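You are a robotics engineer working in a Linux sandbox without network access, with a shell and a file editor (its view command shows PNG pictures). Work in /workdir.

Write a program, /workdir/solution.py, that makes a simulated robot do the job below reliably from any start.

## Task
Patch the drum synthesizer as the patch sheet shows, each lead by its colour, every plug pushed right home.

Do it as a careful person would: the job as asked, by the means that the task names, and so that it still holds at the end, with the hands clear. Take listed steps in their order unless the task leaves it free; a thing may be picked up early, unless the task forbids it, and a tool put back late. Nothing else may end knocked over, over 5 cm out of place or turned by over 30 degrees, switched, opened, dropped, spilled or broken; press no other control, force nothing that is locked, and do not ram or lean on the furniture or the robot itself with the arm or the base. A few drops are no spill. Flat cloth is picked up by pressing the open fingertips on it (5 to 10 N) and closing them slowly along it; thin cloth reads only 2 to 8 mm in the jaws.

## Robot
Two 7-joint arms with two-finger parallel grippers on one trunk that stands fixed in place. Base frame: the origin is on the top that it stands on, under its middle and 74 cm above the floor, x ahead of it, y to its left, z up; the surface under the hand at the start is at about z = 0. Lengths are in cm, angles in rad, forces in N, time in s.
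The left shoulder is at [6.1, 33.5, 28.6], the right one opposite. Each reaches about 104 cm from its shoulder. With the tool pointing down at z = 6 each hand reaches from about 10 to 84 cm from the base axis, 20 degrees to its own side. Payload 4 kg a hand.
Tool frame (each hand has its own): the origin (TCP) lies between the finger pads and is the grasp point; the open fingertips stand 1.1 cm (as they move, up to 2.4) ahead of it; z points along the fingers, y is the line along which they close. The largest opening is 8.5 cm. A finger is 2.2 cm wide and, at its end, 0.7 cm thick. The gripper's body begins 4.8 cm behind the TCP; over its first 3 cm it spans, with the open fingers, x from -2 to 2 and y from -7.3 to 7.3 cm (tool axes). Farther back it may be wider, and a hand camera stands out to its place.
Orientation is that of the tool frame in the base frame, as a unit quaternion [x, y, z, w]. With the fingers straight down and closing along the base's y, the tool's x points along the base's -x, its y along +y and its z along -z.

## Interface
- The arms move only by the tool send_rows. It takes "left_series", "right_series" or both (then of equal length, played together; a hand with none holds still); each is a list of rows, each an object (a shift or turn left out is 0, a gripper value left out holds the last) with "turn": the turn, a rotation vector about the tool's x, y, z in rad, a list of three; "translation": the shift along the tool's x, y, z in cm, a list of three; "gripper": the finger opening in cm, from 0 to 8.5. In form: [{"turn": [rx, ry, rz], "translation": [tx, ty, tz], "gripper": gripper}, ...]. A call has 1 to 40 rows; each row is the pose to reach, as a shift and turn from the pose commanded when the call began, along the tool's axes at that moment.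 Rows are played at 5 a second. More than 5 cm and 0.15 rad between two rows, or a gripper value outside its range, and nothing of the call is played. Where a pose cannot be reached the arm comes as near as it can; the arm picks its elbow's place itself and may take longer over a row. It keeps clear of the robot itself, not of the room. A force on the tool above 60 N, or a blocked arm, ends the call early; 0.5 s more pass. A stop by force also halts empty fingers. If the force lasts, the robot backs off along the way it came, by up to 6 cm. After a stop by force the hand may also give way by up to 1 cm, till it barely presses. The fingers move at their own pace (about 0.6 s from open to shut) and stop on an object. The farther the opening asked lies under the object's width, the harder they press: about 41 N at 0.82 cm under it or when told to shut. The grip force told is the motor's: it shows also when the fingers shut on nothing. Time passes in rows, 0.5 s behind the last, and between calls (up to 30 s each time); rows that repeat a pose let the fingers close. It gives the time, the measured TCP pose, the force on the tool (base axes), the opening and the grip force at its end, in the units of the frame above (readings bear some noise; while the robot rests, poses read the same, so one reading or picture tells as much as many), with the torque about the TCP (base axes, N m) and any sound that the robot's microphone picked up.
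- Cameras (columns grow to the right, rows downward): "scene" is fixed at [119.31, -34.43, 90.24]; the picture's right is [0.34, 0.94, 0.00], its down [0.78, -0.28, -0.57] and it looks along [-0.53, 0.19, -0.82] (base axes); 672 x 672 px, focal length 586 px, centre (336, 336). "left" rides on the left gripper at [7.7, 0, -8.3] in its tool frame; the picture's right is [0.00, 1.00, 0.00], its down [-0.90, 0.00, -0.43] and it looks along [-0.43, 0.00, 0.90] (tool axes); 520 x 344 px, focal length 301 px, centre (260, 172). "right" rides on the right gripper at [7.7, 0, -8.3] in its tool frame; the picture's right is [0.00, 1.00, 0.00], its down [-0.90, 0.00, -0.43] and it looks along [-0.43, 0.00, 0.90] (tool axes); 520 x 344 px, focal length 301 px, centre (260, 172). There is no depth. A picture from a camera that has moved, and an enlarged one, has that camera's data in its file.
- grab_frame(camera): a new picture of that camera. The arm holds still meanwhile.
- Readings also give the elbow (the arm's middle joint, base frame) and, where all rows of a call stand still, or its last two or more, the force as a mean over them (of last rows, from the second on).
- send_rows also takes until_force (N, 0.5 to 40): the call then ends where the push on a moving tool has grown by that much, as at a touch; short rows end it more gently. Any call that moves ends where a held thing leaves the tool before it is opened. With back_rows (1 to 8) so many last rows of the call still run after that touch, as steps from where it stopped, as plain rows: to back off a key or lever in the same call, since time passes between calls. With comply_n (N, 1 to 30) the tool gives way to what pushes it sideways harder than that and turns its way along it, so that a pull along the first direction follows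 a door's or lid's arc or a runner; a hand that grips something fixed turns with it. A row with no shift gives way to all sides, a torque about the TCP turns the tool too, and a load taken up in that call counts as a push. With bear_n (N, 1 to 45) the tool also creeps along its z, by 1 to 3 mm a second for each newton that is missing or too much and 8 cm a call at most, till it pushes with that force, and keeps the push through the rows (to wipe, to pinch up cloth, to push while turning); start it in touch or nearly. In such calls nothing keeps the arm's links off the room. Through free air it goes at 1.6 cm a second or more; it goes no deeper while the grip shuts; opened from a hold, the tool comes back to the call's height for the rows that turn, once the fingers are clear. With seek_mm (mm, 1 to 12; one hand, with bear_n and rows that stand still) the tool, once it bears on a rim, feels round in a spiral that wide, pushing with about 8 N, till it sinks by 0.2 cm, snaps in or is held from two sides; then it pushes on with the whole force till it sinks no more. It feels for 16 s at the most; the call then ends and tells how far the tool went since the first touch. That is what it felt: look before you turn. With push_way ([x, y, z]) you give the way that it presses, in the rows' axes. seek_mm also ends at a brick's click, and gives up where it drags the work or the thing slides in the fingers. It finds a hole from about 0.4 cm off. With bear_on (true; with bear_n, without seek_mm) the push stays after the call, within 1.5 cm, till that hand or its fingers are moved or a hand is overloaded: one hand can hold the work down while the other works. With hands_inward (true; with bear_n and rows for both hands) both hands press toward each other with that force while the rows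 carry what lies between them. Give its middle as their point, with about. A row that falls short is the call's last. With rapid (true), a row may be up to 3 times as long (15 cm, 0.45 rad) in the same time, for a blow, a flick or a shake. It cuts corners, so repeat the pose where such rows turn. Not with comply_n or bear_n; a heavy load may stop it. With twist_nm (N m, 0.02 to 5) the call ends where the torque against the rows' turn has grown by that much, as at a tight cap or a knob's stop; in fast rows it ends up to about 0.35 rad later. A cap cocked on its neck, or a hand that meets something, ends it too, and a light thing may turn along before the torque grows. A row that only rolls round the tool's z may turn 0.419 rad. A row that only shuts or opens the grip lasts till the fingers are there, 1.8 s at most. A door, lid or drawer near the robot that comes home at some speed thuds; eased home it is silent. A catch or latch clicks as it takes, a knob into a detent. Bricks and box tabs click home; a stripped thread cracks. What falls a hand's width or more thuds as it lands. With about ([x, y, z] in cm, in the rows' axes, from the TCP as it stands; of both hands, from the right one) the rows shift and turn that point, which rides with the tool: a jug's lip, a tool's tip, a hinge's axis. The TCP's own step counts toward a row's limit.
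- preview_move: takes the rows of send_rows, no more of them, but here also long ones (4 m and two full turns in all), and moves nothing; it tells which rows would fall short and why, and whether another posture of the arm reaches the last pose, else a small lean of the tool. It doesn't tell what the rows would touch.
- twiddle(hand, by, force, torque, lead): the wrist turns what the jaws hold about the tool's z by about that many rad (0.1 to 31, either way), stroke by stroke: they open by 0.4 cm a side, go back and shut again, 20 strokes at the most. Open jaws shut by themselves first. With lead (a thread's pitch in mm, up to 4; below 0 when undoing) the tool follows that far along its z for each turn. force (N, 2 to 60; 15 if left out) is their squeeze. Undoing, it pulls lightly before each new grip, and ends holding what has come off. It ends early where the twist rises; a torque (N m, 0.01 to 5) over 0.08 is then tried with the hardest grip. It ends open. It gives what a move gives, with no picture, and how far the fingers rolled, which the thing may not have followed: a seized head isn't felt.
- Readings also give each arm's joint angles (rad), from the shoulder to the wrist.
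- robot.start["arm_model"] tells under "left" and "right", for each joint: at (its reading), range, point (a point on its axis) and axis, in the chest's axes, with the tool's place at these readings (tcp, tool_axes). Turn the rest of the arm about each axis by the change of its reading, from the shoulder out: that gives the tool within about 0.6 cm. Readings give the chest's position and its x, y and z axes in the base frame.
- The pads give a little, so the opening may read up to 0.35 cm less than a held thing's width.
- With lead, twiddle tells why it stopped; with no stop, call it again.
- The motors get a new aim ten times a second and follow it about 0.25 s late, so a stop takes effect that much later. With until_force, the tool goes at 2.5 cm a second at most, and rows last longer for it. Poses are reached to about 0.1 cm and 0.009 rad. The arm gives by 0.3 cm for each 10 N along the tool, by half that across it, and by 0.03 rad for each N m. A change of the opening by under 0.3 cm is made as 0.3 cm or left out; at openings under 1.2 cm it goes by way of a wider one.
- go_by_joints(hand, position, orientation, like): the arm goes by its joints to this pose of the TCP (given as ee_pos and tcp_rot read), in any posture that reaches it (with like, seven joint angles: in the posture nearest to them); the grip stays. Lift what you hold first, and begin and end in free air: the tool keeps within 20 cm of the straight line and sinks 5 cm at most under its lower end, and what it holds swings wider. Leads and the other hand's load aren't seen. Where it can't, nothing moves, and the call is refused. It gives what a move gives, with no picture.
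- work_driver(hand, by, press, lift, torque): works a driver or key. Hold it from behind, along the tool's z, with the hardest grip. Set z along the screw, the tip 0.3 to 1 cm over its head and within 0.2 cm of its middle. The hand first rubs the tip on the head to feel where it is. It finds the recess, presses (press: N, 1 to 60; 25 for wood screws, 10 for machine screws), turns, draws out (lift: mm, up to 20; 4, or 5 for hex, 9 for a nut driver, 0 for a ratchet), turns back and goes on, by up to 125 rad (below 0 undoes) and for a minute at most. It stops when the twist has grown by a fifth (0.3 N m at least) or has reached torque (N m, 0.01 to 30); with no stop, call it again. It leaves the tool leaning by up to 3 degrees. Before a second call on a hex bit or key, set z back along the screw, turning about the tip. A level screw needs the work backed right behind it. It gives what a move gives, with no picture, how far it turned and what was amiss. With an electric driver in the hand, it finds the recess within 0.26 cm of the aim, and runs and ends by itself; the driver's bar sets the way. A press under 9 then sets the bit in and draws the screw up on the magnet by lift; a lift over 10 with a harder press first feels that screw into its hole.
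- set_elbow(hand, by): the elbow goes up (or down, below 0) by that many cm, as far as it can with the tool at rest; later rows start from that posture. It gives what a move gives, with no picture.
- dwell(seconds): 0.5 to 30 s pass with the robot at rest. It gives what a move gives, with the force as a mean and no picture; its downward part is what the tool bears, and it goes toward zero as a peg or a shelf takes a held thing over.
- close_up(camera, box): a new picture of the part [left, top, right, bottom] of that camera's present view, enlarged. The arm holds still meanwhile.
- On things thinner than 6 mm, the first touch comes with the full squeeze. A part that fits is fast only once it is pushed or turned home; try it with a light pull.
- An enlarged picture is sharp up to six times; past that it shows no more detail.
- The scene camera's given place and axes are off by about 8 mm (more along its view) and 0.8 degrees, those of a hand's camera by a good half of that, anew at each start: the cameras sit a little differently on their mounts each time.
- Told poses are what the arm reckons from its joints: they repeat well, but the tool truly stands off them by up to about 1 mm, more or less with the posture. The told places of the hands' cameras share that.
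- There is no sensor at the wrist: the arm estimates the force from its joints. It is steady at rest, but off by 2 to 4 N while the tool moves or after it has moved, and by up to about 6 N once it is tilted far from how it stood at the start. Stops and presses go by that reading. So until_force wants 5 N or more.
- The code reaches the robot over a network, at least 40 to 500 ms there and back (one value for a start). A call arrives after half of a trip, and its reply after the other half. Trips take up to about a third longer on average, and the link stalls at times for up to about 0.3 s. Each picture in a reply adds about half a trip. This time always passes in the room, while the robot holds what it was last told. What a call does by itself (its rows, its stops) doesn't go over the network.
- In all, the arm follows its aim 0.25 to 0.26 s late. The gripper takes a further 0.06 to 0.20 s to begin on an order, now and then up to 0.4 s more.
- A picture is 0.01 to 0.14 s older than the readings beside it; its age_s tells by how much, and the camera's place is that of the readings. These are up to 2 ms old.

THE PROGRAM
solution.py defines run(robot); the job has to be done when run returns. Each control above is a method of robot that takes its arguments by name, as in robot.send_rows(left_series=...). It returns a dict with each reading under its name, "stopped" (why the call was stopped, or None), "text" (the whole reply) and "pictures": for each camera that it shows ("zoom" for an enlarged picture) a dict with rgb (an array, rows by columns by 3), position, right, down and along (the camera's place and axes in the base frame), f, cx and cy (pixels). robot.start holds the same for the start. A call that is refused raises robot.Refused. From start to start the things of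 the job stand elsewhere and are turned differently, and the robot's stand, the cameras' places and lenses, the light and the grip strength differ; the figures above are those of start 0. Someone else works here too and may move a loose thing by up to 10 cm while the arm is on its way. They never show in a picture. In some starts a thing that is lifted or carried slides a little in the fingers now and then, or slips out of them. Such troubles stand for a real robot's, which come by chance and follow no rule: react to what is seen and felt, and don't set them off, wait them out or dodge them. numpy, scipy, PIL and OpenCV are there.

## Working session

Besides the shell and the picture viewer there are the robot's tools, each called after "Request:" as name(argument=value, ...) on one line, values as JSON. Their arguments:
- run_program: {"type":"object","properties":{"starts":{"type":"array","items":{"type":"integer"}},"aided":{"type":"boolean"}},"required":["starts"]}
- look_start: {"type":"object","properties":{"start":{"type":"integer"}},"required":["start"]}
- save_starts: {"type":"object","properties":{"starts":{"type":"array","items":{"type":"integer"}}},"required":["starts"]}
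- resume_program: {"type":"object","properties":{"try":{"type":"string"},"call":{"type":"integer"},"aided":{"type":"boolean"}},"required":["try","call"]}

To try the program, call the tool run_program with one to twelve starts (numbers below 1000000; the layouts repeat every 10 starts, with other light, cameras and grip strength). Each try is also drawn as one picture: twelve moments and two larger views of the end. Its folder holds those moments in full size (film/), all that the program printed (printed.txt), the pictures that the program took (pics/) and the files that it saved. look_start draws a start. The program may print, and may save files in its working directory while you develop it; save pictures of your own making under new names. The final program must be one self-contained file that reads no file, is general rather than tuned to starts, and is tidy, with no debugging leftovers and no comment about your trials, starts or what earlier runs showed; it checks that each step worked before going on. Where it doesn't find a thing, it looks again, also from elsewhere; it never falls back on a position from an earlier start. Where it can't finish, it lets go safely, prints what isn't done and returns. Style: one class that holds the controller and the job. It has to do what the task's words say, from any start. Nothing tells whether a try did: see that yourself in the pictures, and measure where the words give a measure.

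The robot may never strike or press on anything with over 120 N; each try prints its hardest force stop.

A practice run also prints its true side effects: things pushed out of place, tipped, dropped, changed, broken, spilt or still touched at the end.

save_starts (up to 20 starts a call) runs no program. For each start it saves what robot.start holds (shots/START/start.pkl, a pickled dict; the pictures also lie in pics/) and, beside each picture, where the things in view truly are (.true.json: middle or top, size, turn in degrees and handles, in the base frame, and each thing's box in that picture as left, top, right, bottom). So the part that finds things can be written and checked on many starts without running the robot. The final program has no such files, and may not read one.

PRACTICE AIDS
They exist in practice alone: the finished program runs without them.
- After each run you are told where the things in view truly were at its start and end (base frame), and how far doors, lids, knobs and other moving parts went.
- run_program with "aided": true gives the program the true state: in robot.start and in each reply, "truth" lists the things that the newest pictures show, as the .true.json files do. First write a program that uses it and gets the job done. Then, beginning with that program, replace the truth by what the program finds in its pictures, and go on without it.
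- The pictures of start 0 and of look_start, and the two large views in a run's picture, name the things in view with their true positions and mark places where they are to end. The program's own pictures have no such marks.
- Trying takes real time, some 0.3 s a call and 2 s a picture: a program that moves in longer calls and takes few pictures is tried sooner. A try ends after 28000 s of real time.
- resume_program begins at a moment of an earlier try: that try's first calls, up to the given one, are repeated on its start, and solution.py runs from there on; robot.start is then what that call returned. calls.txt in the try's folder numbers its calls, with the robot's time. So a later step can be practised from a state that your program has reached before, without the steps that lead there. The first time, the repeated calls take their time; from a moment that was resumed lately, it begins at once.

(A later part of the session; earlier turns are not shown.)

```bash
cd /workdir && cat src/4_see.py
```

```text
    # ------------------------------------------------------------------ synthesizer, mat and sheet

    def picture(self, camera, around=None, span=None):
        """A new picture; enlarged to show span cm about a point if these are given."""
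        if span is None:
            raw = self.robot.grab_frame(camera=camera)['pictures'][camera]
        else:
            whole = self.lens(camera)
            size = np.array(whole.rgb.shape[1::-1], float)
            half = size / 2 * np.clip(span * whole.f / length(around - whole.at) / size.min(), 1 / 6, 1)
            middle = np.clip(project(whole, around), half, size - half)
            box = np.concatenate([middle - half, middle + half])
            raw = self.robot.close_up(camera=camera, box=box.tolist())['pictures']['zoom']
        return self.make_view(camera, raw)

    def make_view(self, camera, raw):
        told = np.array(raw['position'], float), axes(raw['along'], np.array(raw['right'], float))
        view = SimpleNamespace(camera=camera, rgb=np.asarray(raw['rgb'], np.float32) / 255, told=told,
                               f=raw['f'], centre=np.array([raw['cx'], raw['cy']], float), tints={}, inks={})
        view.grey = np.log(view.rgb.mean(-1) + 0.04)
        return self.mounted(view, self.mount_error[camera])

    @staticmethod
    def mounted(view, error):
        """The view, moved by how its camera truly sits on its mount."""
        view.at = view.told[0] + view.told[1] @ error[:3]
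        view.axes = view.told[1] @ Rotation.from_rotvec(error[3:]).as_matrix()
        return view

    def lens(self, camera):
        """The geometry of a camera's whole view as it stands now."""
        view = SimpleNamespace(**vars(self.first_view[camera]))
        if camera in HANDS:
            (p, R), (offset, turned) = self.pose(camera), self.mount[camera]
            view.told = p + R @ offset, R @ turned
        return self.mounted(view, self.mount_error[camera])

    def on_synth(self, points):
        return self.synth[0] + np.asarray(points, float) @ self.synth[1].T

    def from_synth(self, points):
        return (points - self.synth[0]) @ self.synth[1]

    @staticmethod
    def match(view, template, scale, planes, size):
        """Where a template fits best on the given planes: likeness, middle, right and down."""
        best = (-1., None, None, None)
        grey = blur(view.grey, 0.4 * view.f / length(planes[0][0] - view.at) / scale)
        for middle, right, down in planes:
            flat = flatten(view, grey, middle, right, down, size, scale)
            likeness = np.nan_to_num(cv2.matchTemplate(flat, template, cv2.TM_CCOEFF_NORMED))
            value, place = peak(np.where(likeness < 0.999, likeness, 0))
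            shift = (place - (np.array(likeness.shape[::-1]) - 1) / 2) / scale
            if value > best[0]:
                best = value, middle + shift[0] * right + shift[1] * down, right, down
        return best

    def find_synth(self, view, middle, yaws, size, scale):
        """Look for the panel, with its dark band, rings and labels."""
        x, y = np.meshgrid(np.arange(-15.95, 16, 0.1), np.arange(7.75, -7.8, -0.1))
        panel = np.where((abs(x) < 15.7) & (abs(y - 2.6) < 2.3), 0.14, 0.27)
        for jack in JACKS:
            r = np.hypot(x - jack[0], y - jack[1])
            panel = np.where(r < 0.4, 0.08, np.where(r < 0.92, 0.48, panel))
            panel += 0.28 * ((abs(x - jack[0]) < 1.3) & (abs(y - jack[1] + 1.9) < 0.35))
        panel = cv2.resize(panel.astype(np.float32), None, fx=scale / 10, fy=scale / 10, interpolation=cv2.INTER_AREA)
        planes = [(middle, heading(yaw), heading(yaw - np.pi / 2)) for yaw in yaws]
        likeness, middle, right, _ = self.match(view, blur(np.log(panel + 0.04), 0.5), scale, planes, size)
        return likeness, (middle, axes(UP, right))

    def in_relief(self, view):
        """The view with only its fine detail left."""
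        view.grey = view.grey - blur(view.grey, 1.6 * view.f / length(self.synth[0] - view.at))
        return view

    def track(self, exactly=False):
        """Follow the synthesizer and its mat by the likeness to its portrait, in case they have been moved."""
        middle, yaw = self.synth[0], self.yaw(self.synth)
        for span, scale, size, steps in ((None, 3, (66, 52), np.arange(-30, 31, 2.5)), (45, 6, (38, 25), np.arange(-2, 2.1, 0.25))):
            view = self.in_relief(self.picture('scene', middle, span))
            template = cv2.resize(self.portrait, None, fx=scale / 6, fy=scale / 6, interpolation=cv2.INTER_AREA)
            planes = [(middle, heading(yaw + step), heading(yaw + step - np.pi / 2)) for step in steps * DEG]
            likeness, middle, right, _ = self.match(view, template, scale, planes, size)
            yaw = bearing(right)
            moved = length(middle - self.synth[0]) + 13 * length(right - self.synth[1][:, 0])
            if likeness < 0.25 or (moved < 0.25 and not exactly):
                return
        self.synth = middle, axes(UP, right)
        if moved > 1:
            self.find_mat(self.picture('scene'))

    def find_rings(self, view):
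        """The jacks that show clearly, each with its pixel."""
        scale, right, down = 14, self.synth[1][:, 0], -self.synth[1][:, 1]
        r = np.hypot(*np.mgrid[-17:18, -17:18]) / scale
        ring, rim = ramp(r, 0.6, 0.7) * ramp(r, 0.96, 0.86), ramp(r, 0.9, 1.0) * ramp(r, 1.22, 1.12)
        kernel = (ring / ring.sum() - rim / rim.sum()).astype(np.float32)
        found = {}
        for index, jack in enumerate(self.on_synth(JACKS)):
            if in_view(view, jack, 1.5 * view.f / length(jack - view.at)):
                flat = flatten(view, view.grey, jack, right, down, (4.5, 4.5), scale)
                answer = cv2.matchTemplate(flat, kernel, cv2.TM_CCORR)
                value, place = peak(answer)
                shift = (place - (len(answer) - 1) / 2) / scale
                if value > 0.22:
                    found[index] = project(view, jack + shift[0] * right + shift[1] * down)
        return found

    def adjust(self, sightings):
        """Fit the synthesizer's pose and the cameras' mounts to the rings seen; give the scatter in cm."""
        cameras = sorted({view.camera for view, _ in sightings})

        def misfit(x):
            self.synth = x[:3], turn(UP, x[3])
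            jacks, out = self.on_synth(JACKS), [[(x[2] - MAT - HEIGHT) / 0.1]]
            for camera, error in zip(cameras, x[4:].reshape(-1, 6)):
                self.mount_error[camera] = error
                out.append(error / np.repeat([0.4, 0.5 * DEG], 3) / (2 if camera == 'scene' else 1))
            for view, rings in sightings:
                seen = jacks[list(rings)]
                off = project(self.mounted(view, self.mount_error[view.camera]), seen) - list(rings.values())
                out.append((off * length(seen - view.at)[:, None] / view.f).ravel() / 0.08)
            return np.concatenate(out)

        start = [*self.synth[0], self.yaw(self.synth), *np.ravel([self.mount_error[c] for c in cameras])]
        best = least_squares(misfit, start, loss='soft_l1', x_scale='jac').x
        return 0.08 * np.median(abs(misfit(best)[1 + 6 * len(cameras):]))

    @staticmethod
    def yaw(pose):
        return bearing(pose[1][:, 0])

    def find_mat(self, view):
        """Fit the outline of the dark mat that the synthesizer stands on."""
        t = np.linspace(-0.47, 0.47, 16)[:, None]
        normals = np.repeat([[1., 0, 0], [-1, 0, 0], [0, 1, 0], [0, -1, 0]], len(t), 0)
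        edge = (normals / 2 + np.tile(t, (4, 1)) * normals[:, [1, 0, 2]]) * [*MAT_SIZE, 0]
        grey, top = blur(view.grey, 0.7), self.synth[0][2] - HEIGHT

        def score(x):
            R, middle = turn(UP, x[:, 2]), np.column_stack([x[:, :2], np.full(len(x), top)])
            shade = lambda out: sample(grey, project(view, middle[:, None] + (edge + out * normals) @ R.mT))
            return sum(np.clip(shade(d) - shade(-d), -0.3, 0.4).mean(1) for d in (0.3, 1., 2.5))

        x, _ = maximise(score, [*self.on_synth([15, 0, 0])[:2], self.yaw(self.synth)], [5, 5, 0.06], self.rng)
        self.mat = np.array([*x[:2], top]), turn(UP, x[2])

    def find_sheet(self, view):
        """Look for the sheet's diagram near the synthesizer; give the colour of each of its marks."""
        x, y = np.meshgrid(np.arange(-20.75, 20.8, 0.1), np.arange(27.15, 9.2, -0.1))
        paper = np.where((abs(x) < 19.75) & (abs(y - 18.2) < 8.05), 0.33, 0.8)
        for mark in MARKS:
            r = np.hypot(x - mark[0], y - mark[1])
            paper = np.where((r > 0.8) & (r < 1.05), 0.8, paper)
            paper += 0.17 * ((abs(x - mark[0]) < 2.2) & (abs(abs(y - 18) - 6.15) < 0.45) & (abs(y - mark[1]) < 4))
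        middle, yaw, lean = self.on_synth([3, 31, 9]), self.yaw(self.synth), SHEET_LEAN
        for scale, size, steps, leans in ((1.5, (90, 60), (8 * DEG, 6.), [0]), (3, (50, 26), (2 * DEG, 1.5), [-1, 0, 1])):
            template = cv2.resize(paper.astype(np.float32), None, fx=scale / 10, fy=scale / 10,
                                  interpolation=cv2.INTER_AREA)
            planes = [(middle + b * steps[1] * unit(middle - view.at), heading(yaw + a * steps[0]),
                       heading(yaw + a * steps[0] - np.pi / 2, lean + c * 3 * DEG - np.pi / 2))
                      for a, b, c in zip(*grid(range(-4, 5), range(-3, 4), leans))]
            likeness, middle, right, down = self.match(view, blur(np.log(template + 0.04), 0.5), scale, planes, size)
            yaw = bearing(right)
        marks = middle + MARKS[:, :1] * right - (MARKS[:, 1:] - 18.2) * down
        if likeness < 0.6 or not in_view(view, marks).all():
            return None
        foot = at_height(view, project(view, middle + 18.2 * down), 0.)
        self.sheet = foot, axes(UP, right)
        spots = marks[:, None] + 0.3 * np.array([right, -right, down, -down, 0 * right])
        hsv = cv2.cvtColor(np.median(sample(view.rgb, project(view, spots)), 1)[None], cv2.COLOR_RGB2HSV)[0]
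        return [None if v < 0.4 * hsv[:, 2].max() else 'white' if s < 0.35 else
                min(HUES, key=lambda colour: abs((h - HUES[colour] + 180) % 360 - 180)) for h, s, v in hsv]

    # ------------------------------------------------------------------ plugs in pictures

    @staticmethod
    def tint(view, colour):
        """How much each pixel looks like the colour; for white, only differences count."""
        if colour not in view.tints:
            rgb = blur(view.rgb, 0.7)
            hue, saturation, value = np.moveaxis(cv2.cvtColor(rgb, cv2.COLOR_RGB2HSV), -1, 0)
            if colour == 'white':
                tint = 2 * np.log(rgb.min(-1) + 0.04) - ramp(saturation, 0.2, 0.5)
            else:
                off = abs((hue - HUES[colour] + 180) % 360 - 180)
                tint = ramp(off, 40, 22) if colour in ('green', 'blue') else ramp(off, 15, 9)
                low = {'orange': 0.6, 'yellow': 0.48, 'red': 0.45}.get(colour, 0.3)
                tint = tint * ramp(saturation, low, low + 0.18) * ramp(value, 0.08, 0.18)
            view.tints[colour] = tint.astype(np.float32)
        return view.tints[colour]

    @staticmethod
    def contrast(view, image, outline, shoulder, axis, steps):
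        """Inside less outside, at each step across each point of the outlines of plugs."""
        ray = unit(shoulder - 1.6 * axis - view.at)
        side, ahead = unit(np.cross(axis, ray)), unit(axis - ray * dot(axis, ray))
        bulge = np.cross(side, axis)
        bulge *= np.sign(dot(bulge, ahead))
        s, r, b, out, on = np.vstack([outline, outline * [1, -1, 1, -1, 1]]).T[..., None]
        points = shoulder[:, None] - s * axis[:, None] + r * side[:, None] + b * bulge[:, None]
        pixels = project(view, points)
        across = 10 * (project(view, points + 0.1 * (out * side[:, None] + on * ahead[:, None])) - pixels)
        differences = [sample(image, pixels - step * across) - sample(image, pixels + step * across) for step in steps]
        differences = np.hstack(differences)
        return (differences.T * np.tile(in_view(view, points), len(steps)).T).T

    def plug_score(self, view, colour, shoulder, axis, steps=(0.15, 0.3)):
        """How well, from 0 to 1, plugs at these shoulders and axes match a patch of the colour."""
        return np.clip(self.contrast(view, self.tint(view, colour), BODY_OUTLINE, shoulder, axis, steps), -0.3, 1).mean(1)

    def edge_score(self, view, colour, shoulder, axis, steps):
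        """How well their outlines lie on edges; this is exact, but only tells near the right place."""
        if colour not in view.inks:
            rgb = blur(view.rgb, 0.6)
            weights = [0, 0, 0.1] if colour == 'white' else np.cos((HUES[colour] - np.array([0, 120, 240])) * DEG)
            view.inks[colour] = np.dstack([rgb @ np.float32(weights), np.log(rgb + 0.06)])
        jumps = self.contrast(view, view.inks[colour], np.vstack([BODY_OUTLINE, PIN_OUTLINE]), shoulder, axis, steps)
        ink, edge = jumps[..., 0], length(jumps[..., 1:])
        on_body = np.resize(np.arange(len(BODY_OUTLINE) + len(PIN_OUTLINE)) < len(BODY_OUTLINE), ink.shape[1])
        return (0.65 * edge / (edge + 0.35) + 0.35 * on_body * ink / (abs(ink) + 0.1)).mean(1)

    def support(self, points):
        """The height of what lies under these points: panel, mat or table."""
        at, on_mat = self.from_synth(points), (points - self.mat[0]) @ self.mat[1]
        panel = (abs(at[..., 0]) < END) & (at[..., 1] > FRONT) & (at[..., 1] < BACK)
        return np.where(panel, self.synth[0][2], self.mat[0][2] * np.all(abs(on_mat[..., :2]) < MAT_SIZE / 2, -1))

    def spot_plugs(self, view, colour):
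        """The loose plugs of a colour that one picture shows, taken to lie level, the clearest first."""
        height, width = view.grey.shape
        scale = view.f / length(at_height(view, [width / 2, height / 2], 1.) - view.at)
        tint = self.tint(view, colour)
        blob = blur(tint, 0.35 * scale) - blur(tint, 1.2 * scale)
        reach = 2 * int(0.6 * scale) + 1
        rows, cols = np.nonzero((blob >= cv2.dilate(blob, np.ones((reach, reach)))) & (blob > 0.2))
        pixels = np.column_stack([cols, rows])[np.argsort(-blob[rows, cols])] + 0.5
        middles = at_height(view, pixels, LYING)
        for level in (self.mat[0][2], self.synth[0][2]):
            raised = at_height(view, pixels, level + LYING)
            middles = np.where(self.support(raised)[:, None] >= level, raised, middles)
        found = []
        yaw, back, aside = grid(np.arange(0, 360, 12) * DEG, np.linspace(0.4, 2.9, 6), (-0.2, 0, 0.2))
        for middle in middles[self.may_hold_plug(view, middles, colour)][:25]:
            shoulders = middle + back[:, None] * heading(yaw) + aside[:, None] * heading(yaw + np.pi / 2)
            k = self.plug_score(view, colour, shoulders, heading(yaw), (0.3,)).argmax()
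            level = lambda x: (np.column_stack([x[:, :2], np.full(len(x), middle[2])]), heading(x[:, 2]))
            x, score = maximise(lambda x: self.plug_score(view, colour, *level(x)),
                                [*shoulders[k, :2], yaw[k]], [0.2, 0.2, 0.1], self.rng, 4, 100)
            found.append(make_plug(colour, level(x[None])[0][0], heading(x[2]), score))
        plugs = []
        for plug in sorted(found, key=lambda plug: -plug.score):
            if plug.score > 0.4 and all(length(behind(plug, 1.6) - behind(other, 1.6)) > 1.2 for other in plugs):
                plugs.append(plug)
        return plugs

    def fit_plug(self, views, plug):
        """The place and direction of a plug that fit several pictures, from its outline in the first."""
        def score(x, measure, steps):
            shoulder, axis = x[:, :3], heading(x[:, 3], x[:, 4])
            lowest = shoulder[:, 2] + np.minimum(PIN * axis[:, 2] + 0.4, np.minimum(-BARREL * axis[:, 2], 0)) - LYING
            gap = lowest - self.support(shoulder - axis)
            likeness = np.mean([measure(view, plug.colour, shoulder, axis, steps) for view in views], 0)
            return likeness - 0.1 * abs(x[:, 4]) - 0.15 * abs(np.clip(gap, -2, 0.4))

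        ray = unit(plug.shoulder - views[0].at)
        depth, slant = grid(np.arange(-8, 7, 0.3), np.arange(-60, 61, 12) * DEG)
        axis = turn(unit(np.cross(ray, plug.axis)), slant) @ plug.axis
        x = np.column_stack([plug.shoulder + depth[:, None] * ray, bearing(axis), np.arcsin(axis[:, 2])])
        x = x[score(x, self.plug_score, (0.15, 0.3)).argmax()]
        spread = np.array([0.2, 0.2, 0.3, 0.06, 0.12])
        x, value = maximise(lambda x: score(x, self.plug_score, (0.2, 0.3)), x, spread, self.rng, 5, 200)
        x, _ = maximise(lambda x: score(x, self.edge_score, (0.06, 0.12, 0.2)), x, spread * 0.7, self.rng, 9, 200)
        return make_plug(plug.colour, x[:3], heading(x[3], x[4]), value)

    def lies_free(self, view, plugs):
        """Whether a lead shows unbroken from one plug to the other, with no other lead across it."""
        tint, scale = self.tint(view, plugs[0].colour), view.f / length(plugs[0].shoulder - view.at)
        _, parts = cv2.connectedComponents(np.uint8(tint - blur(tint, 1.5 * scale) > 0.25))
        ends = sample(np.float32(parts), np.floor(project(view, np.array([[behind(plug, 2) for plug in plugs]]))) + 0.5)
        return ends.min() == ends.max() > 0

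    def fit_held(self, expected, play=0.4):
        """The plug between the fingers, in the tool frame; it may have slid from where it is expected by about play."""
        def unpack(x):
            axis = np.stack([np.sin(x[:, 0]), 0 * x[:, 0], np.cos(x[:, 0])], -1)
            return pinch + x[:, 1:2] * axis + x[:, 2:3] * np.cross([0, 1, 0], axis) + x[:, 3:] * [0, 1, 0], axis

        def score(x, steps):
            shoulder, axis = unpack(x)
            doubt = np.hypot(length((x - [slant, place, 0, 0]) / [0.15, play, 0.2, 0.3]), 1)
            return self.edge_score(view, expected.colour, p + shoulder @ R.T, axis @ R.T, steps) - 0.022 * doubt

        (p, R), slant, place = self.pose(), self.slant(expected), self.grip_place(expected)
        pinch, view = behind(expected, place), self.picture(self.hand, p + R @ [0.5, 0, TIP], 10 + play)
        x = np.column_stack(grid(slant + np.arange(-36, 37, 6) * DEG, place + np.arange(-3, 3.6, 0.12), (-0.4, 0, 0.4), [0]))
        x = x[score(x, (0.08, 0.16)).argmax()]
        x, value = maximise(lambda x: score(x, (0.03, 0.06, 0.12)), x, [0.1, 0.2, 0.25, 0.05], self.rng, 10, 200)
        shoulder, axis = unpack(x[None])
        return make_plug(expected.colour, shoulder[0], axis[0], value)

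    @staticmethod
    def slant(held):
        """The angle from the fingers to the held plug, towards the camera's side."""
        return np.arctan2(held.axis[0], held.axis[2])

    @staticmethod
    def grip_place(held):
        """How far behind its shoulder the held plug comes out from between the pads."""
        x, _, z = held.axis
        return max((held.shoulder[2] - TIP) / max(z, 1e-3) if z > 0 else -9,
                   (np.sign(x) * held.shoulder[0] - PAD) / max(abs(x), 1e-3))

    def may_hold_plug(self, view, points, colour):
        """False far from the work, and where the sheet, an arm or a seated plug of this colour shows."""
        at = self.from_synth(points)
        good = (abs(at[:, 0]) < 65) & (at[:, 1] > -30) & (at[:, 1] < 55)
        way = points[:, None] + np.linspace(0, 1, 150)[:, None] * (view.at - points)[:, None]
        good &= self.sheet_distance(way).min(1) > 0.3
        if view.camera == 'scene':
            good &= rod_distance(way, self.links(HANDS[0]) + self.links(HANDS[1])).min(1) > -1
        for jack in self.seated.intersection(self.patch.get(colour, ())):
            good &= length(way - self.on_synth(JACKS[jack]) - 1.8 * UP).min(1) > 1.8
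        return good

    def sheet_distance(self, points):
        at = (points - self.sheet[0]) @ self.sheet[1]
        sin, cos = np.sin(SHEET_LEAN), np.cos(SHEET_LEAN)
        block = box_distance(at, [-SHEET_SIZE[0] / 2, 0, -5], [SHEET_SIZE[0] / 2, 17, SHEET_SIZE[1] * cos])
        return np.maximum(block, at[..., 2] * sin - at[..., 1] * cos)
```

```bash
cd /workdir && cat src/5_job.py
```

```text
    # ------------------------------------------------------------------ looking about

    def viewpoint(self, target, like, distance=22., across=None):
        """Plan to see a target from above with the tool turned much like this; from two sides of a line if given."""
        yaw, tilt, roll, far = grid(bearing(like[:, 0]) + np.arange(0, 360, 20) * DEG, np.arange(-15, 76, 15) * DEG,
                                    np.array([-25, 0, 25]) * DEG, distance + np.arange(0, 25, 6))
        R = turn(heading(yaw), roll) @ tool(yaw, tilt)
        sight = R @ SIGHT
        p = target - far[:, None] * sight - R @ self.mount[self.hand][0]
        cost = 0.7 * (3 - (like * R).sum((1, 2))) + 2.5 * (1 + sight[:, 2]) + 0.06 * (far - distance)
        places = [p]
        if across is not None:
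            aside = unit(np.cross(sight, across))
            aside *= np.where(dot(aside, p - self.pose()[0]) > 0, 0.2, -0.2) * far[:, None]
            places = [p - aside, p + aside]
        for place in places:
            cost[self.headroom(place, R) < -1] = np.inf
            left = np.flatnonzero(np.isfinite(cost))
            cost[left[self.hand_room(place[left], R[left], AJAR) < 3]] = np.inf
        return self.choose(cost, R, *places)

    def facing(self, yaw, tilt):
        """Tool axes turned by yaw from the way that the synthesizer faces."""
        return tool(self.yaw(self.synth) - np.pi / 2 + yaw, tilt)

    def survey(self):
        """Find the synthesizer, its mat and the sheet, and read which jacks each lead joins."""
        for swing in (0, 0.6, -0.6):
            for self.hand in HANDS[::-1]:
                self.rest(swing)
            view = self.picture('scene')
            _, (middle, R) = self.find_synth(view, np.array([60, 0, MAT + HEIGHT]), np.arange(0, 360, 4) * DEG, (170, 170), 2)
            close = self.picture('scene', middle, 45)
            likeness, self.synth = self.find_synth(close, middle, bearing(R[:, 0]) + np.arange(-4, 4.1, 0.5) * DEG, (38, 22), 5)
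            if likeness < 0.5:
                continue
            marks = self.find_sheet(view) or ()
            self.patch = {colour: [k for k, mark in enumerate(marks) if mark == colour] for colour in COLOURS if colour in marks}
            self.hand = min(HANDS, key=lambda hand: length(self.arms[hand].shoulder - self.synth[0]))
            if self.patch and all(len(jacks) == 2 for jacks in self.patch.values()) and self.calibrate(close):
                view, close = (self.mounted(taken, self.mount_error['scene']) for taken in (view, close))
                self.find_mat(view)
                self.find_sheet(view)
                right, back, _ = self.synth[1].T
                self.portrait = flatten(close, blur(self.in_relief(close).grey, 1), self.synth[0], right, -back, (35, 22), 6)
                return
        raise Setback('the synthesizer or its sheet was not found')

    def calibrate(self, close):
        """See the jacks from several sides, to learn just where they are and how the cameras sit."""
        sightings = [(close, self.find_rings(close))]
        for yaw, tilt in ((-60, 45), (60, 45), (90, 0), (0, 15), (-90, 0), (0, 50), (180, 30)):
            plan = self.viewpoint(self.synth[0], self.facing(yaw * DEG, tilt * DEG), 27.)
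            if not plan:
                continue
            self.travel(plan)
            view, known = self.picture(self.hand), self.synth
            yaws = self.yaw(known) + np.arange(-3, 3.1, 0.5) * DEG
            likeness, found = self.find_synth(view, known[0], yaws, (38, 22), 5)
            self.synth = found if likeness > 0.35 else known
            sightings = [(seen, rings) for seen, rings in (*sightings, (view, self.find_rings(view))) if len(rings) >= 3]
            self.synth = known
            if sightings and self.adjust(sightings) < 0.08 and len(sightings) >= 5:
                return True
        return False

    def free_jacks(self, colour):
        return [jack for jack in self.patch[colour] if jack not in self.seated]

    def spot(self, view, colour):
        """Note where a lead's loose plugs are, or last were if they are hidden; tell whether it lies free."""
        count, found, closer = len(self.free_jacks(colour)), [], []
        for guess in self.spot_plugs(view, colour)[:count + 2]:
            if len(found) < count and not any(in_view(close, guess.shoulder, 100) for close in closer):
                closer.append(self.picture('scene', behind(guess, 10), 42))
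                found += self.apart([plug for plug in self.spot_plugs(closer[-1], colour) if plug.score > 0.72], found)
        self.loose[colour] = (found + self.apart(self.loose[colour], found))[:count]
        return len(found) > 1 and self.lies_free(closer[-1], found[:2])

    @staticmethod
    def apart(plugs, others):
        return [plug for plug in plugs if all(length(behind(plug, 1.6) - behind(other, 1.6)) > 1.4 for other in others)]

    def to_synth(self, points):
        return box_distance(self.from_synth(points), *SYNTH_PARTS[0])

    def guesses(self, colour):
        """Where loose plugs of a colour seem to be, the easiest to take first; looks ever further."""
        def trouble(plug):
            plan = self.grasp(plug)
            return (plan.cost if plan else 20) + 0.4 * self.to_synth(plug.shoulder)

        yield from sorted(self.loose[colour], key=trouble)
        self.rest()
        self.track()
        view = self.picture('scene')
        self.spot(view, colour)
        yield from self.loose[colour]
        for x, y in ((24, 0), (-26, 0), (0, -10), (0, 8), (-30, 22), (42, -5)):
            target = self.on_synth([x, y, -3])
            plan = self.viewpoint(target, self.facing(0, 15 * DEG), 36.)
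            if plan:
                self.travel(plan)
                plugs = self.spot_plugs(self.picture(self.hand, target, 40), colour)
                yield from [plug for plug in plugs[:2] if plug.score > 0.6]
        yield from self.spot_plugs(view, colour)[:3]

    def examine(self, guess, like):
        """Look closely at a plug from two sides."""
        plan = self.viewpoint(behind(guess, 1), like, across=guess.axis)
        if not plan:
            return None
        self.travel(plan)
        views = [self.picture(self.hand, behind(guess, 1), 24)]
        self.move(plan.places[1], opening=AJAR)
        views.append(self.picture(self.hand, behind(guess, 1), 24))
        for pair in (views, views[::-1]):
            plugs = [self.fit_plug(pair, plug) for plug in self.spot_plugs(pair[0], guess.colour)[:3]]
            plugs = [plug for plug in plugs if plug.score > (0.68 if self.setbacks[guess.colour] < 2 else 0.56)]
            if plugs:
                return max(plugs, key=lambda plug: plug.score - 0.1 * min(length(plug.shoulder - guess.shoulder), 5))
        return None

    # ------------------------------------------------------------------ picking up

    def neighbours(self, plug):
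        """The other loose plugs, as rods."""
        others = [other for colour, plugs in self.loose.items()
                  for other in (self.apart(plugs, [plug]) if colour == plug.colour else plugs)]
        return [(behind(other, -PIN), behind(other, BARREL), RADIUS) for other in others]

    def grasp(self, plug):
        """Plan to take a plug by its barrel, if possible with the fingers tilted towards its tip."""
        tilt, skew, roll, back = grid(np.array([0, 18, 24, 30, 37, 44, 51, 57]) * DEG, np.arange(-70, 71, 10) * DEG,
                                      np.array([-60, -35, -16, -8, 0, 8, 16, 35, 60]) * DEG, (0, 1))
        yaw, pitch = bearing(plug.axis) + skew + np.pi * back, np.arcsin(plug.axis[2]) * (1 - 2 * back)
        R = turn(heading(yaw, pitch), roll) @ tool(yaw, tilt + pitch)
        opening = np.minimum(AJAR + 2.2 * abs(np.tan(skew)) + 2 * RADIUS * (1 / np.cos(skew) - 1), 8)
        pinch = np.array([-PAD, 0, TIP]) + np.minimum(LYING / np.maximum(np.sin(tilt), 0.1), 1.4)[:, None] * [1, 0, 0]
        pinch[tilt == 0] = PAD, 0, TIP - LYING
        depth = (pinch[:, 0] + PAD) * np.sin(tilt) + (TIP - pinch[:, 2]) * np.cos(tilt)
        place, half = np.where(back, BARREL - 0.6, GRIP_AT)[:, None], np.where(tilt > 0, 0.6, PAD)[:, None]
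        ahead = 0.7 * skew[:, None] ** 2
        p = behind(plug, place + half * (1 - 2 * back[:, None]) - ahead) + half * heading(yaw, pitch) - apply(R, pinch)
        points, radii = self.hull(p, R, opening)
        floor = min(self.support(behind(plug, 1.6)), behind(plug, 1.6)[2] - 0.4)
        lift = np.maximum(floor - 0.02 - (points[..., 2] - radii).min(1), 0)
        p, points, depth = p + lift[:, None] * UP, points + lift[:, None, None] * UP, depth - lift
        cost = (0.3 * ((tilt - 31 * DEG) / (15 * DEG)) ** 2 + (skew / (30 * DEG)) ** 2 + (roll / (25 * DEG)) ** 2
                + ((LYING - depth) / 0.3) ** 2 + 7 * back + self.setbacks[plug.colour] * self.rng.random(len(p)))
        left = np.flatnonzero(depth > 0.2)
        gap = (self.room(points[left]) - radii).min(1)
        crowd = (rod_distance(points[left, :12], self.neighbours(plug))).min(1)
        cost[depth <= 0.2] = np.inf
        cost[left] += np.where(gap < 0.25, np.inf, 0.6 * ramp(gap, 1, 0.25) + 3 * ramp(crowd, 0.3, -0.3))
        plan = self.choose(cost, R, p + np.maximum(-self.headroom(p, R), 6)[:, None] * UP, p, p + 11 * UP)
        if plan:
            k = plan.index
            axis = np.array([np.cos(tilt[k]), 0, np.sin(tilt[k])]) * (1 - 2 * back[k])
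            plan.opening, plan.reversed = opening[k], back[k]
            plan.held = make_plug(plug.colour, pinch[k] - lift[k] * plan.R[2] * [1, 0, 1] + place[k] * axis, axis)
        return plan

    def find_loose(self, colour):
        """A loose plug of the colour that can be taken, and the plan to take it."""
        found = []
        for guess in self.guesses(colour):
            if self.apart([guess], found):
                plan = self.grasp(guess)
                plug = self.examine(guess, plan.R if plan else self.facing(0, 30 * DEG))
                self.loose[colour] = self.apart(self.loose[colour], [guess, plug or guess]) + [plug] * bool(plug)
                plan = plug and self.grasp(plug)
                if plan:
                    return plug, plan
                found += self.apart([plug] * bool(plug), found)
            if len(found) == len(self.free_jacks(colour)):
                raise Setback('its plug lies where it cannot be taken')
        raise Setback('no plug was found within reach')

    def pick(self, colour):
        plug, plan = self.find_loose(colour)
        _, low, high = plan.places
        self.travel(plan)
        self.move(low + 6 * UP, until_force=10)
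        self.grip(plan.opening)
        view = self.picture(self.hand)
        if self.plug_score(view, colour, plug.shoulder[None], plug.axis[None], (0.2, 0.3))[0] < 0.3:
            raise Setback('the plug has moved')
        self.move(low + 2.5 * UP, until_force=12)
        if self.slide(low - 0.15 * UP, step=0.4, until_force=7) and self.pose()[0][2] > low[2] + 0.5:
            raise Setback('something is under the fingers')
        self.close_on(plan)
        self.loose[colour] = self.apart(self.loose[colour], [plug])
        self.move(high)

    def close_on(self, plan):
        """Shut the fingers, which turns the plug in line with them; take it anew till it is held at the right place."""
        for chances in (2, 1, 0):
            self.grip(0)
            if not 0.25 < self.opening() < 1.6:
                break
            held = self.fit_held(plan.held, 0.4 + 0.5 * (plan.opening - AJAR) + (not self.on_barrel()))
            error = (held.shoulder - plan.held.shoulder) @ plan.held.axis
            if plan.reversed or (self.on_barrel() and (abs(error) < 0.5 or not chances)):
                self.held = held
                return
            self.grip(AJAR + 0.3)
            target = self.aim[self.hand][0] + error * plan.R @ plan.held.axis
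            self.slide(target + 0.25 * UP, step=0.5, until_force=10)
            self.slide(target, step=0.5, until_force=7)
        self.grip(plan.opening)
        raise Setback('the fingers did not close on the barrel')

    def on_barrel(self):
        return 1.1 < self.opening() < 1.6

    def look_in_hand(self):
        """Measure the held plug, and make sure that it is held well enough to be plugged in."""
        self.held = self.fit_held(self.held)
        if not (self.on_barrel() and self.slant(self.held) > -0.1 and 0.75 < self.grip_place(self.held) < 2.4):
            raise Setback('the plug has to be taken anew')

    def lay_down(self):
        """Put the held plug down beside the synthesizer, where there is room to take it better."""
        x, side, y, yaw = grid((25, 29, 33), (-1, 1), (-9, -4, 1, 6), np.arange(-150, 181, 30) * DEG)
        place = self.on_synth(np.column_stack([x * side, y, 0 * x]))
        place[:, 2] = self.support(place)
        slant = self.slant(self.held)
        R = tool(bearing(place - self.synth[0]) + yaw + np.pi * (slant < 0), np.clip(np.pi / 2 - abs(slant), -0.3, 0.9))
        p = place - R @ behind(self.held, GRIP_AT)
        points, radii = self.hull(p, R, AJAR)
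        ends = p[:, None] + np.array([behind(self.held, -PIN), behind(self.held, BARREL)]) @ R.swapaxes(1, 2)
        p[:, 2] += place[:, 2] + np.maximum(0.2 - (points[..., 2] - radii).min(1), 0.7 - ends[..., 2].min(1))
        leads = [(tip, tip + 4 * (rear - tip), radius) for tip, rear, radius in self.neighbours(self.held)]
        cost = 1.5 * abs(yaw) + 0.2 * length(place - self.pose()[0]) + 4 * ramp(rod_distance(place, leads), 6, 2)
        cost[self.hand_room(p, R, AJAR) < 1] = np.inf
        if self.anchor is not None:
            cost[length(place - self.anchor) > CABLE - 12] = np.inf
        plan = self.choose(cost, R, p + 14 * UP, p)
        self.travel(plan)
        self.slide(plan.places[1], until_force=7)
        self.loose[self.held.colour].append(make_plug(self.held.colour, plan.places[1] + plan.R @ self.held.shoulder,
                                                      unit(plan.R @ self.held.axis * [1, 1, 0])))
        self.let_go()

    def let_go(self):
        self.held = None
        self.grip(AJAR)
        self.rise(6, step=1.5)

    # ------------------------------------------------------------------ plugging in

    def stand_up(self, jack):
        """Swing the plug in the fingers till it points nearly along them, its tail on the synthesizer's edge."""
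        self.track()
        place = self.grip_place(self.held)
        pinch, tail, edge = behind(self.held, place), min(3., BARREL + RELIEF - 0.3 - place), -PAD - 0.2
        slant = np.arcsin(min((pinch[0] - edge) / tail, 0.85))
        last, slant = pinch[2] - tail * np.cos(slant), min(0.85 * slant, self.slant(self.held))
        axis = np.array([np.sin(slant), 0, np.cos(slant)])
        expected = make_plug(self.held.colour, pinch + place * axis, axis)
        x, tilt = grid(np.arange(-14, 14.1, 1.), np.arange(17, 36, 3) * DEG)
        R, corner = self.facing(0 * x, tilt), self.on_synth(np.column_stack([x, 0 * x + FRONT, 0 * x]))
        first, end = corner - R @ [edge, 0, TIP + 0.7], corner - R @ [edge, 0, last]
        gap = self.hand_room(end + 0.8 * R[:, :, 0], R, self.opening())
        cost = 3 * tilt + 0.05 * abs(x - JACKS[jack, 0]) + 0.02 * length(corner - self.pose()[0]) + 0.3 * ramp(abs(x), 10, 14)
        cost += 0.5 * ramp(rod_distance(corner, [(a, a + UP, 0) for a in self.on_synth(JACKS[list(self.seated)])]), 6, 4.5)
        cost[(gap < 0.7) | ((end + R @ behind(expected, -PIN))[:, 2] < self.mat[0][2] + 0.45)] = np.inf
        plan = self.choose(cost, R, first + self.synth[1] @ [0, -5, 12], first, end)
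        self.travel(plan)
        _, first, end = plan.places
        self.move(first + 4 * UP, until_force=12)
        self.move(first, until_force=12)
        stopped = self.slide(end, step=0.35, until_force=30)
        for _ in range(2):
            lag = end - self.pose()[0]
            if not stopped and length(lag) > 0.35:
                stopped = self.slide(self.aim[self.hand][0] + 0.7 * lag, step=0.35, until_force=15)
        self.held = expected
        self.slide(end + plan.R @ [0.8, 0, -0.5], step=0.5)
        self.move(first + self.synth[1] @ [0, -2, 13])
        self.look_in_hand()

    def upright(self, jack):
        """Plan to bring the held plug straight down into a jack, and to rise from there over the cables."""
        R = tool(np.arange(0, 360, 15) * DEG, -self.slant(self.held))
        home = self.on_synth(JACKS[jack]) - R @ self.held.shoulder
        points, radii = self.hull(home, R, AJAR)
        gap = (self.room(points[:, 6:]) - radii[6:]).min(1)
        cables = [(at + 4 * UP, at + 14 * UP, 0) for at in self.on_synth(JACKS[list(self.seated)])]
        crowd = ramp(rod_distance(points[:, -len(BALLS):], cables) - BALLS[:, 3], 4, -2).mean(1)
        cost = np.where(gap < 0, np.inf, 0.7 * ramp(gap, 0.7, 0) + 2 * crowd)
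        return self.choose(cost, R, home + 13 * UP, home, home + 22 * UP) or self.choose(cost, R, home + 13 * UP, home)

    def tip_height(self):
        p, R = self.pose()
        return (p + R @ behind(self.held, -PIN))[2] - self.synth[0][2]

    def insert(self, jack):
        """Bring the held plug into its jack; if it doesn't snap home, draw it back."""
        self.track()
        plan = self.upright(jack)
        if not plan:
            return False
        self.travel(plan)
        self.move(plan.places[1] + (PIN + 2.5) * UP, until_force=10)
        self.look_in_hand()
        R = tool(bearing(plan.R[:, 0]), -self.slant(self.held))
        home = self.on_synth(JACKS[jack]) - R @ self.held.shoulder
        self.sounds.discard('snap')
        self.slide(home + (PIN + 1.1) * UP, R, step=1, until_force=10)
        self.slide(home + (PIN - 1.5) * UP, step=0.25, until_force=6)
        if self.tip_height() > -0.7:
            self.rows([self.aim[self.hand]] * 2, bear_n=15, seek_mm=7, push_way=(-UP @ R).tolist())
        if self.tip_height() < -0.7 and self.push_home():
            return True
        self.move(plan.places[0], step=1.5)
        self.look_in_hand()
        return False

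    def push_home(self):
        for force in (28, 40):
            if 'snap' not in self.sounds:
                depth = max(self.tip_height() + PIN, 0) + 0.3 + force / 25
                self.slide(self.aim[self.hand][0] - depth * UP, step=0.3, until_force=force)
        return 'snap' in self.sounds

    # ------------------------------------------------------------------ the job

    def patch_plug(self, colour):
        """Bring one loose plug of the colour into one of its jacks."""
        mate = self.seated.intersection(self.patch[colour])
        self.anchor = None
        self.pick(colour)
        self.anchor = self.on_synth(JACKS[mate.pop()]) + 5 * UP if mate else None
        jack = min(self.free_jacks(colour), key=lambda jack: length(self.on_synth(JACKS[jack]) - self.pose()[0]))
        self.look_in_hand()
        for _ in range(3):
            self.stand_up(jack)
            if self.slant(self.held) > 36 * DEG:
                self.stand_up(jack)
            if self.insert(jack):
                self.seated.add(jack)
                self.anchor = None
                return self.let_go()
        raise Setback('the plug did not go into its jack')

    def recover(self):
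        """Get the hand free and empty."""
        try:
            self.slide(self.aim[self.hand][0] + max(0., 19 - self.pose()[0][2]) * UP, step=1.5, until_force=20)
            if self.held:
                self.lay_down()
        except (Setback, self.robot.Refused):
            self.held = None
            self.slide(self.aim[self.hand][0] * [1, 1, 0], until_force=6)
            self.grip(AJAR)
            self.slide(self.aim[self.hand][0] + 6 * UP)
        self.anchor = None
        self.grip(AJAR)

    def next_colour(self):
        """The lead to work on: one that is half done, else the nearest that lies free; those that give trouble wait."""
        ranks = {colour: (self.setbacks[colour] // 3, len(self.free_jacks(colour))) for colour in self.patch
                 if self.free_jacks(colour) and self.setbacks[colour] < 9}
        self.track()
        view, choice = self.picture('scene'), []
        for colour in ranks:
            if ranks[colour] == min(ranks.values()):
                free = self.spot(view, colour)
                choice.append((not free, min((self.to_synth(plug.shoulder) for plug in self.loose[colour]), default=50), colour))
        return min(choice)[2] if choice else None

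    def patch_all(self):
        while colour := self.next_colour():
            try:
                if self.setbacks[colour] % 2 == 0 < self.setbacks[colour]:
                    self.rest()
                    self.track(exactly=True)
                    self.find_sheet(self.picture('scene'))
                self.patch_plug(colour)
                self.setbacks[colour] = 0
            except (Setback, self.robot.Refused) as setback:
                print(f'{colour} lead: {setback}')
                self.setbacks[colour] += 1
                self.recover()

    def run(self):
        try:
            for self.hand in HANDS:
                self.slide(self.aim[self.hand][0] + 10 * UP, opening=AJAR)
            self.survey()
            self.patch_all()
            self.rest()
        except (Setback, self.robot.Refused) as setback:
            print(f'Stopped: {setback}.')
        left = [colour for colour in self.patch if self.free_jacks(colour)]
        print('All leads are patched.' if self.patch and not left else f'Not patched: {", ".join(left) or "any lead"}.')


def run(robot):
    Patcher(robot).run()
```

```bash
cd /workdir && cat dbg.py dbg_opts.py build.sh brief.sh show.sh; ls runs | tail -12
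```

```text
# development tail: logs to log.txt in the run folder, compares with truth when aided
import pickle as _pk, traceback as _tb, time as _time
np.set_printoptions(precision=2, suppress=True, linewidth=200)
_LOG=open('log.txt','w'); _DATA=[]; _N=[0]
def _log(P,*a): print('%4d %5.0f'%(_N[0],P.readings.get('time_s',0)),*a,file=_LOG,flush=True)
def print(*a,file=None,flush=False,_p=print):
    if file is None: _p('          >>',*a,file=_LOG,flush=True)
    _p(*a,file=file,flush=flush)
def _true(P,colour,near,axis):
    T=[t for t in P.readings.get('truth') or [] if t['name']==colour+' jack plug']
    if not T: return None
    t=min(T,key=lambda t:length(np.array(t['centre'])-(near-0.8*axis)))
    a=max([heading((t['yaw']+s)*DEG,(t['tilt']-90)*DEG) for s in(-90,90)],key=lambda a:a@axis)
    return make_plug(colour,np.array(t['centre'])+0.8*a,a)
def _desc(P,p): return '%s@%.0f,%.0f s%.2f'%(P.from_synth(p.shoulder).round(1),(bearing(p.axis)-P.yaw(P.synth))/DEG%360,np.arcsin(p.axis[2])/DEG,p.score)
def _slim(v): return dict(camera=v.camera,rgb=(v.rgb*255).round().astype(np.uint8),at=v.at,axes=v.axes,f=v.f,centre=v.centre)
def _wrap(name,after=None,before=None):
    f=getattr(Patcher,name)
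    def g(P,*a,**k):
        if before: before(P,*a,**k)
        r=f(P,*a,**k)
        if after: after(P,r,*a,**k)
        return r
    setattr(Patcher,name,g)
def _cmd(P,r,control,aim,**k):
    if r or P.readings.get('heard') or 'seek_mm' in k:
        _log(P,'   stop' if r else '   heard',str(P.readings['stopped'])[-150:][:110] if 'until_force' not in k else 'touch %s'%k['until_force'],P.readings.get('heard') or '','tip %.2f'%P.tip_height() if P.held else '',P.from_synth(P.pose()[0]).round(1) if P.synth else '','w%.2f'%P.opening())
_wrap('command',_cmd)
_V=[None]
_wrap('fit_plug',before=lambda P,views,p:_V.__setitem__(0,views))
def _exam(P,p,guess,like):
    views=_V[0] or []; _V[0]=None
    t=_true(P,guess.colour,(p or guess).shoulder,(p or guess).axis)
    _DATA.append(('lying',guess,p,t,[_slim(v) for v in views],(P.synth,P.mat,P.sheet)))
    if not p: return _log(P,'examine: none; guess',_desc(P,guess),'' if not t else 'true '+_desc(P,t))
    _log(P,'examine',_desc(P,p),'off %.1f'%length(p.shoulder-guess.shoulder),'' if not t else 'ERR %.2f'%length(behind(p,.8)-behind(t,.8)))
_wrap('examine',_exam)
def _fl(P,r,*a):
    p,plan=r; f=plan.R[:,0]; _log(P,'grasp %s cost %.1f tilt %.0f skew %.0f roll %.0f open %.1f'%(P.hand,plan.cost,np.arcsin(f[2])/DEG,((bearing(f)-bearing(p.axis))/DEG+180)%360-180,np.arcsin(plan.R[2,1])/DEG,plan.opening),'q',plan.q.round(1))
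_wrap('find_loose',_fl)
_PIC=[None]
_wrap('picture',lambda P,v,*a:_PIC.__setitem__(0,v))
def _held(P,h,exp,*a):
    view=_PIC[0]
    p,R=P.pose(); t=_true(P,h.colour,p+R@h.shoulder,R@h.axis); tt=None
    if t:
        b=P.slant(h)+np.arange(-40,40,0.25)*DEG; A=np.column_stack([np.sin(b),0*b,np.cos(b)]); a=A[(abs(np.arccos(-A@R[2])-np.arccos(-t.axis[2]))+0.02*abs(b-P.slant(h))).argmin()]
        tt=make_plug(t.colour,(t.shoulder-0.8*t.axis-p)@R+0.8*a,a)
    d=lambda h:'b%.0f s%.2f B%s'%(P.slant(h)/DEG,P.grip_place(h),behind(h,P.grip_place(h))[[0,2]])
    _log(P,'  held',d(h),'y%.2f sc%.2f w%.2f'%(h.shoulder[1],h.score,P.opening()),'| exp',d(exp),'' if not t else '| true %s TIPERR %s'%(d(tt),behind(h,-PIN)-behind(tt,-PIN)))
    _DATA.append(('held',exp,h,tt,_slim(view),(p,R)))
_wrap('fit_held',_held)
_wrap('adjust',lambda P,r,s:_log(P,'adjust %.3f'%r,[len(x[1]) for x in s],P.synth[0],'%.2f'%(P.yaw(P.synth)/DEG),{c:np.r_[e[:3],e[3:]/DEG] for c,e in P.mount_error.items() if e.any()}))
_FREE={}
_wrap('spot',lambda P,r,v,c:_FREE.__setitem__(c,r))
_S=[None]
_wrap('track',lambda P,r,**k:_S[0] is not P.synth and _log(P,'TRACK moved',P.synth[0]-_S[0][0],'%.1f'%((P.yaw(P.synth)-P.yaw(_S[0]))/DEG)),lambda P,**k:_S.__setitem__(0,P.synth))
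_wrap('upright',lambda P,r,j:_log(P,'insert',j,r and 'yaw %.0f cost %.1f'%((bearing(r.R[:,0])-P.yaw(P.synth))/DEG%360,r.cost)))
def _leap(P,r,*a):
    F=length(np.array(P.readings[P.hand+'_wrist_force']))
    if F>9: _log(P,'   FORCE %.0f after leap'%F,P.from_synth(P.pose()[0]).round(0) if P.synth else '')
_wrap('leap',_leap)
_wrap('route',lambda P,r,g:len(r)>1 and _log(P,'   route vias',len(r)-1))
def _pp(P,c):
    _pk.dump(_DATA,open('data.pkl','wb'))
    if len(P.seated)>=_LIMIT or P.readings['time_s']>_TMAX: raise KeyboardInterrupt
    _log(P,'=====',c,len(P.seated),'free' if _FREE.get(c) else '',*[_desc(P,p) for p in P.loose[c]])
_wrap('patch_plug',before=_pp)
for _n in('lay_down','recover','stand_up','rest'): _wrap(_n,before=lambda P,*a,_n=_n:_log(P,_n))
_LIMIT,_TMAX,_FINAL=99,2500,True
exec(open('/workdir/dbg_opts.py').read())
class _Count:
    def __init__(s,r): s._r=r
    def __getattr__(s,n):
        f=getattr(s._r,n)
        if n in('start','Refused'): return f
        def g(**k): _N[0]+=1; return f(**k)
        return g
def run(robot):
    P=Patcher(_Count(robot))
    try: P.run()
    except KeyboardInterrupt: pass
    except Exception: _LOG.write(_tb.format_exc()); print('CRASH')
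    if _FINAL:
      try:
        P.rest(); V=[P.picture('scene',P.synth[0],36)]
        for yaw,tilt in((180,30),(90,0),(-90,0)):
            pl=P.viewpoint(P.synth[0],P.facing(yaw*DEG,tilt*DEG),36.)
            if pl: P.travel(pl); V.append(P.picture(P.hand,P.synth[0],26))
        _DATA.append(('final',P.seated,P.patch,None,[_slim(v) for v in V],(P.synth,P.mat,P.sheet))); P.rest()
      except Exception: _LOG.write(_tb.format_exc())
    _log(P,'END',len(P.seated),P.setbacks,'cpu %.0f'%_time.process_time()); _pk.dump(_DATA,open('data.pkl','wb'))
_LIMIT,_TMAX,_FINAL=99,1250,True
#!/bin/sh
cd /workdir; cat src/[0-9]*.py > solution.py
if [ "$1" = dev ]; then printf '\n\nimport sys; sys.path.insert(0,"/workdir")\nexec(open("/workdir/dbg.py").read())\n' >> solution.py; fi
#!/bin/sh
# one line per attempt
for r in "$@"; do python3 - "$r" <<'PY'
import re,sys
out=[]
for l in open('/workdir/runs/%s/log.txt'%sys.argv[1]):
    w=l.split(); t=' '.join(w[2:])
    if not w: continue
    if w[0]=='>>': out.append('!!'+' '.join(w[1:]).split(': ')[-1])
    elif t.startswith('====='): out.append('\n%s#%s %s%s'%(w[1],w[0],w[3],w[4]))
    elif t.startswith('examine: none'): out.append('NONE')
    elif t.startswith('examine'): m=re.search(r'\[(.*?)\]@(\d+),(-?\d+) s([\d.]+)',t); out.append('(%s)@%s%s'%(','.join('%.0f'%float(x) for x in m[1].split()[:2]),m[2],'' if abs(int(m[3]))<9 else '/'+m[3])+(' sc'+m[4] if float(m[4])<.8 else ''))
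    elif t.startswith('grasp'): out.append('g%s'%w[5]+(' k'+w[9] if abs(int(w[9]))>25 else ''))
    elif t.startswith('held'):
        m=re.search(r'TIPERR \[(.*?)\]',t); e=sum(float(x)**2 for x in m[1].split())**.5 if m else 0
        out.append('%s/%.1f'%(w[3],float(w[4][1:]))+('E%.1f'%e if e>0.6 else ''))
    elif t.startswith('insert'): out.append('J%s@%s'%(w[3],w[5] if len(w)>5 else 'None'))
    elif 'snap' in t: out.append('SNAP'+(' POP' if 'pop' in t else ''))
    elif t.startswith('stop') or t.startswith('heard'):
        m=re.search(r'tip (-?[\d.]+)',t); k=re.search(r'touch (\d+)',t)
        out.append(('t'+k[1] if k else 'sank' if 'sank' in t else 'STOP:'+re.sub(r'.*hand\): ','',t)[:40])+(':%.1f'%float(m[1]) if m else '')+(' POP' if 'pop' in t else '')+(' THUD' if 'thud' in t else ''))
    elif t.startswith(('TRACK','FORCE','END')): out.append(t)
    elif t.startswith(('lay_down','rest')): out.append(t.upper())
    elif not w[0].isdigit(): out.append(l.strip())
print('##',sys.argv[1],' '.join(out))
PY
done
#!/bin/sh
grep -v "adjust\|route\|stand_up\|recover" /workdir/runs/$1/log.txt | sed -e 's/ 2\.43\]/]/g; s/  */ /g; s/stopped in row [0-9]* ([a-z]* hand): //; s/; the commanded pose is now.*  *tip/ tip/; s/; the commanded pose is now the measured one//; s/it sank and bears again, or is held from two sides/SANK/; s/| exp [^|]*//; s/ q \[.*//; s/\[ /[/g; s/ \]/]/g' | cut -d' ' -f3- | cut -c1-${2:-150}
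014_start9
015_start0
016_start0
016_start1
016_start4
016_start5
017_start0
018_start1
019_start20
019_start21
019_start24
019_start29
```

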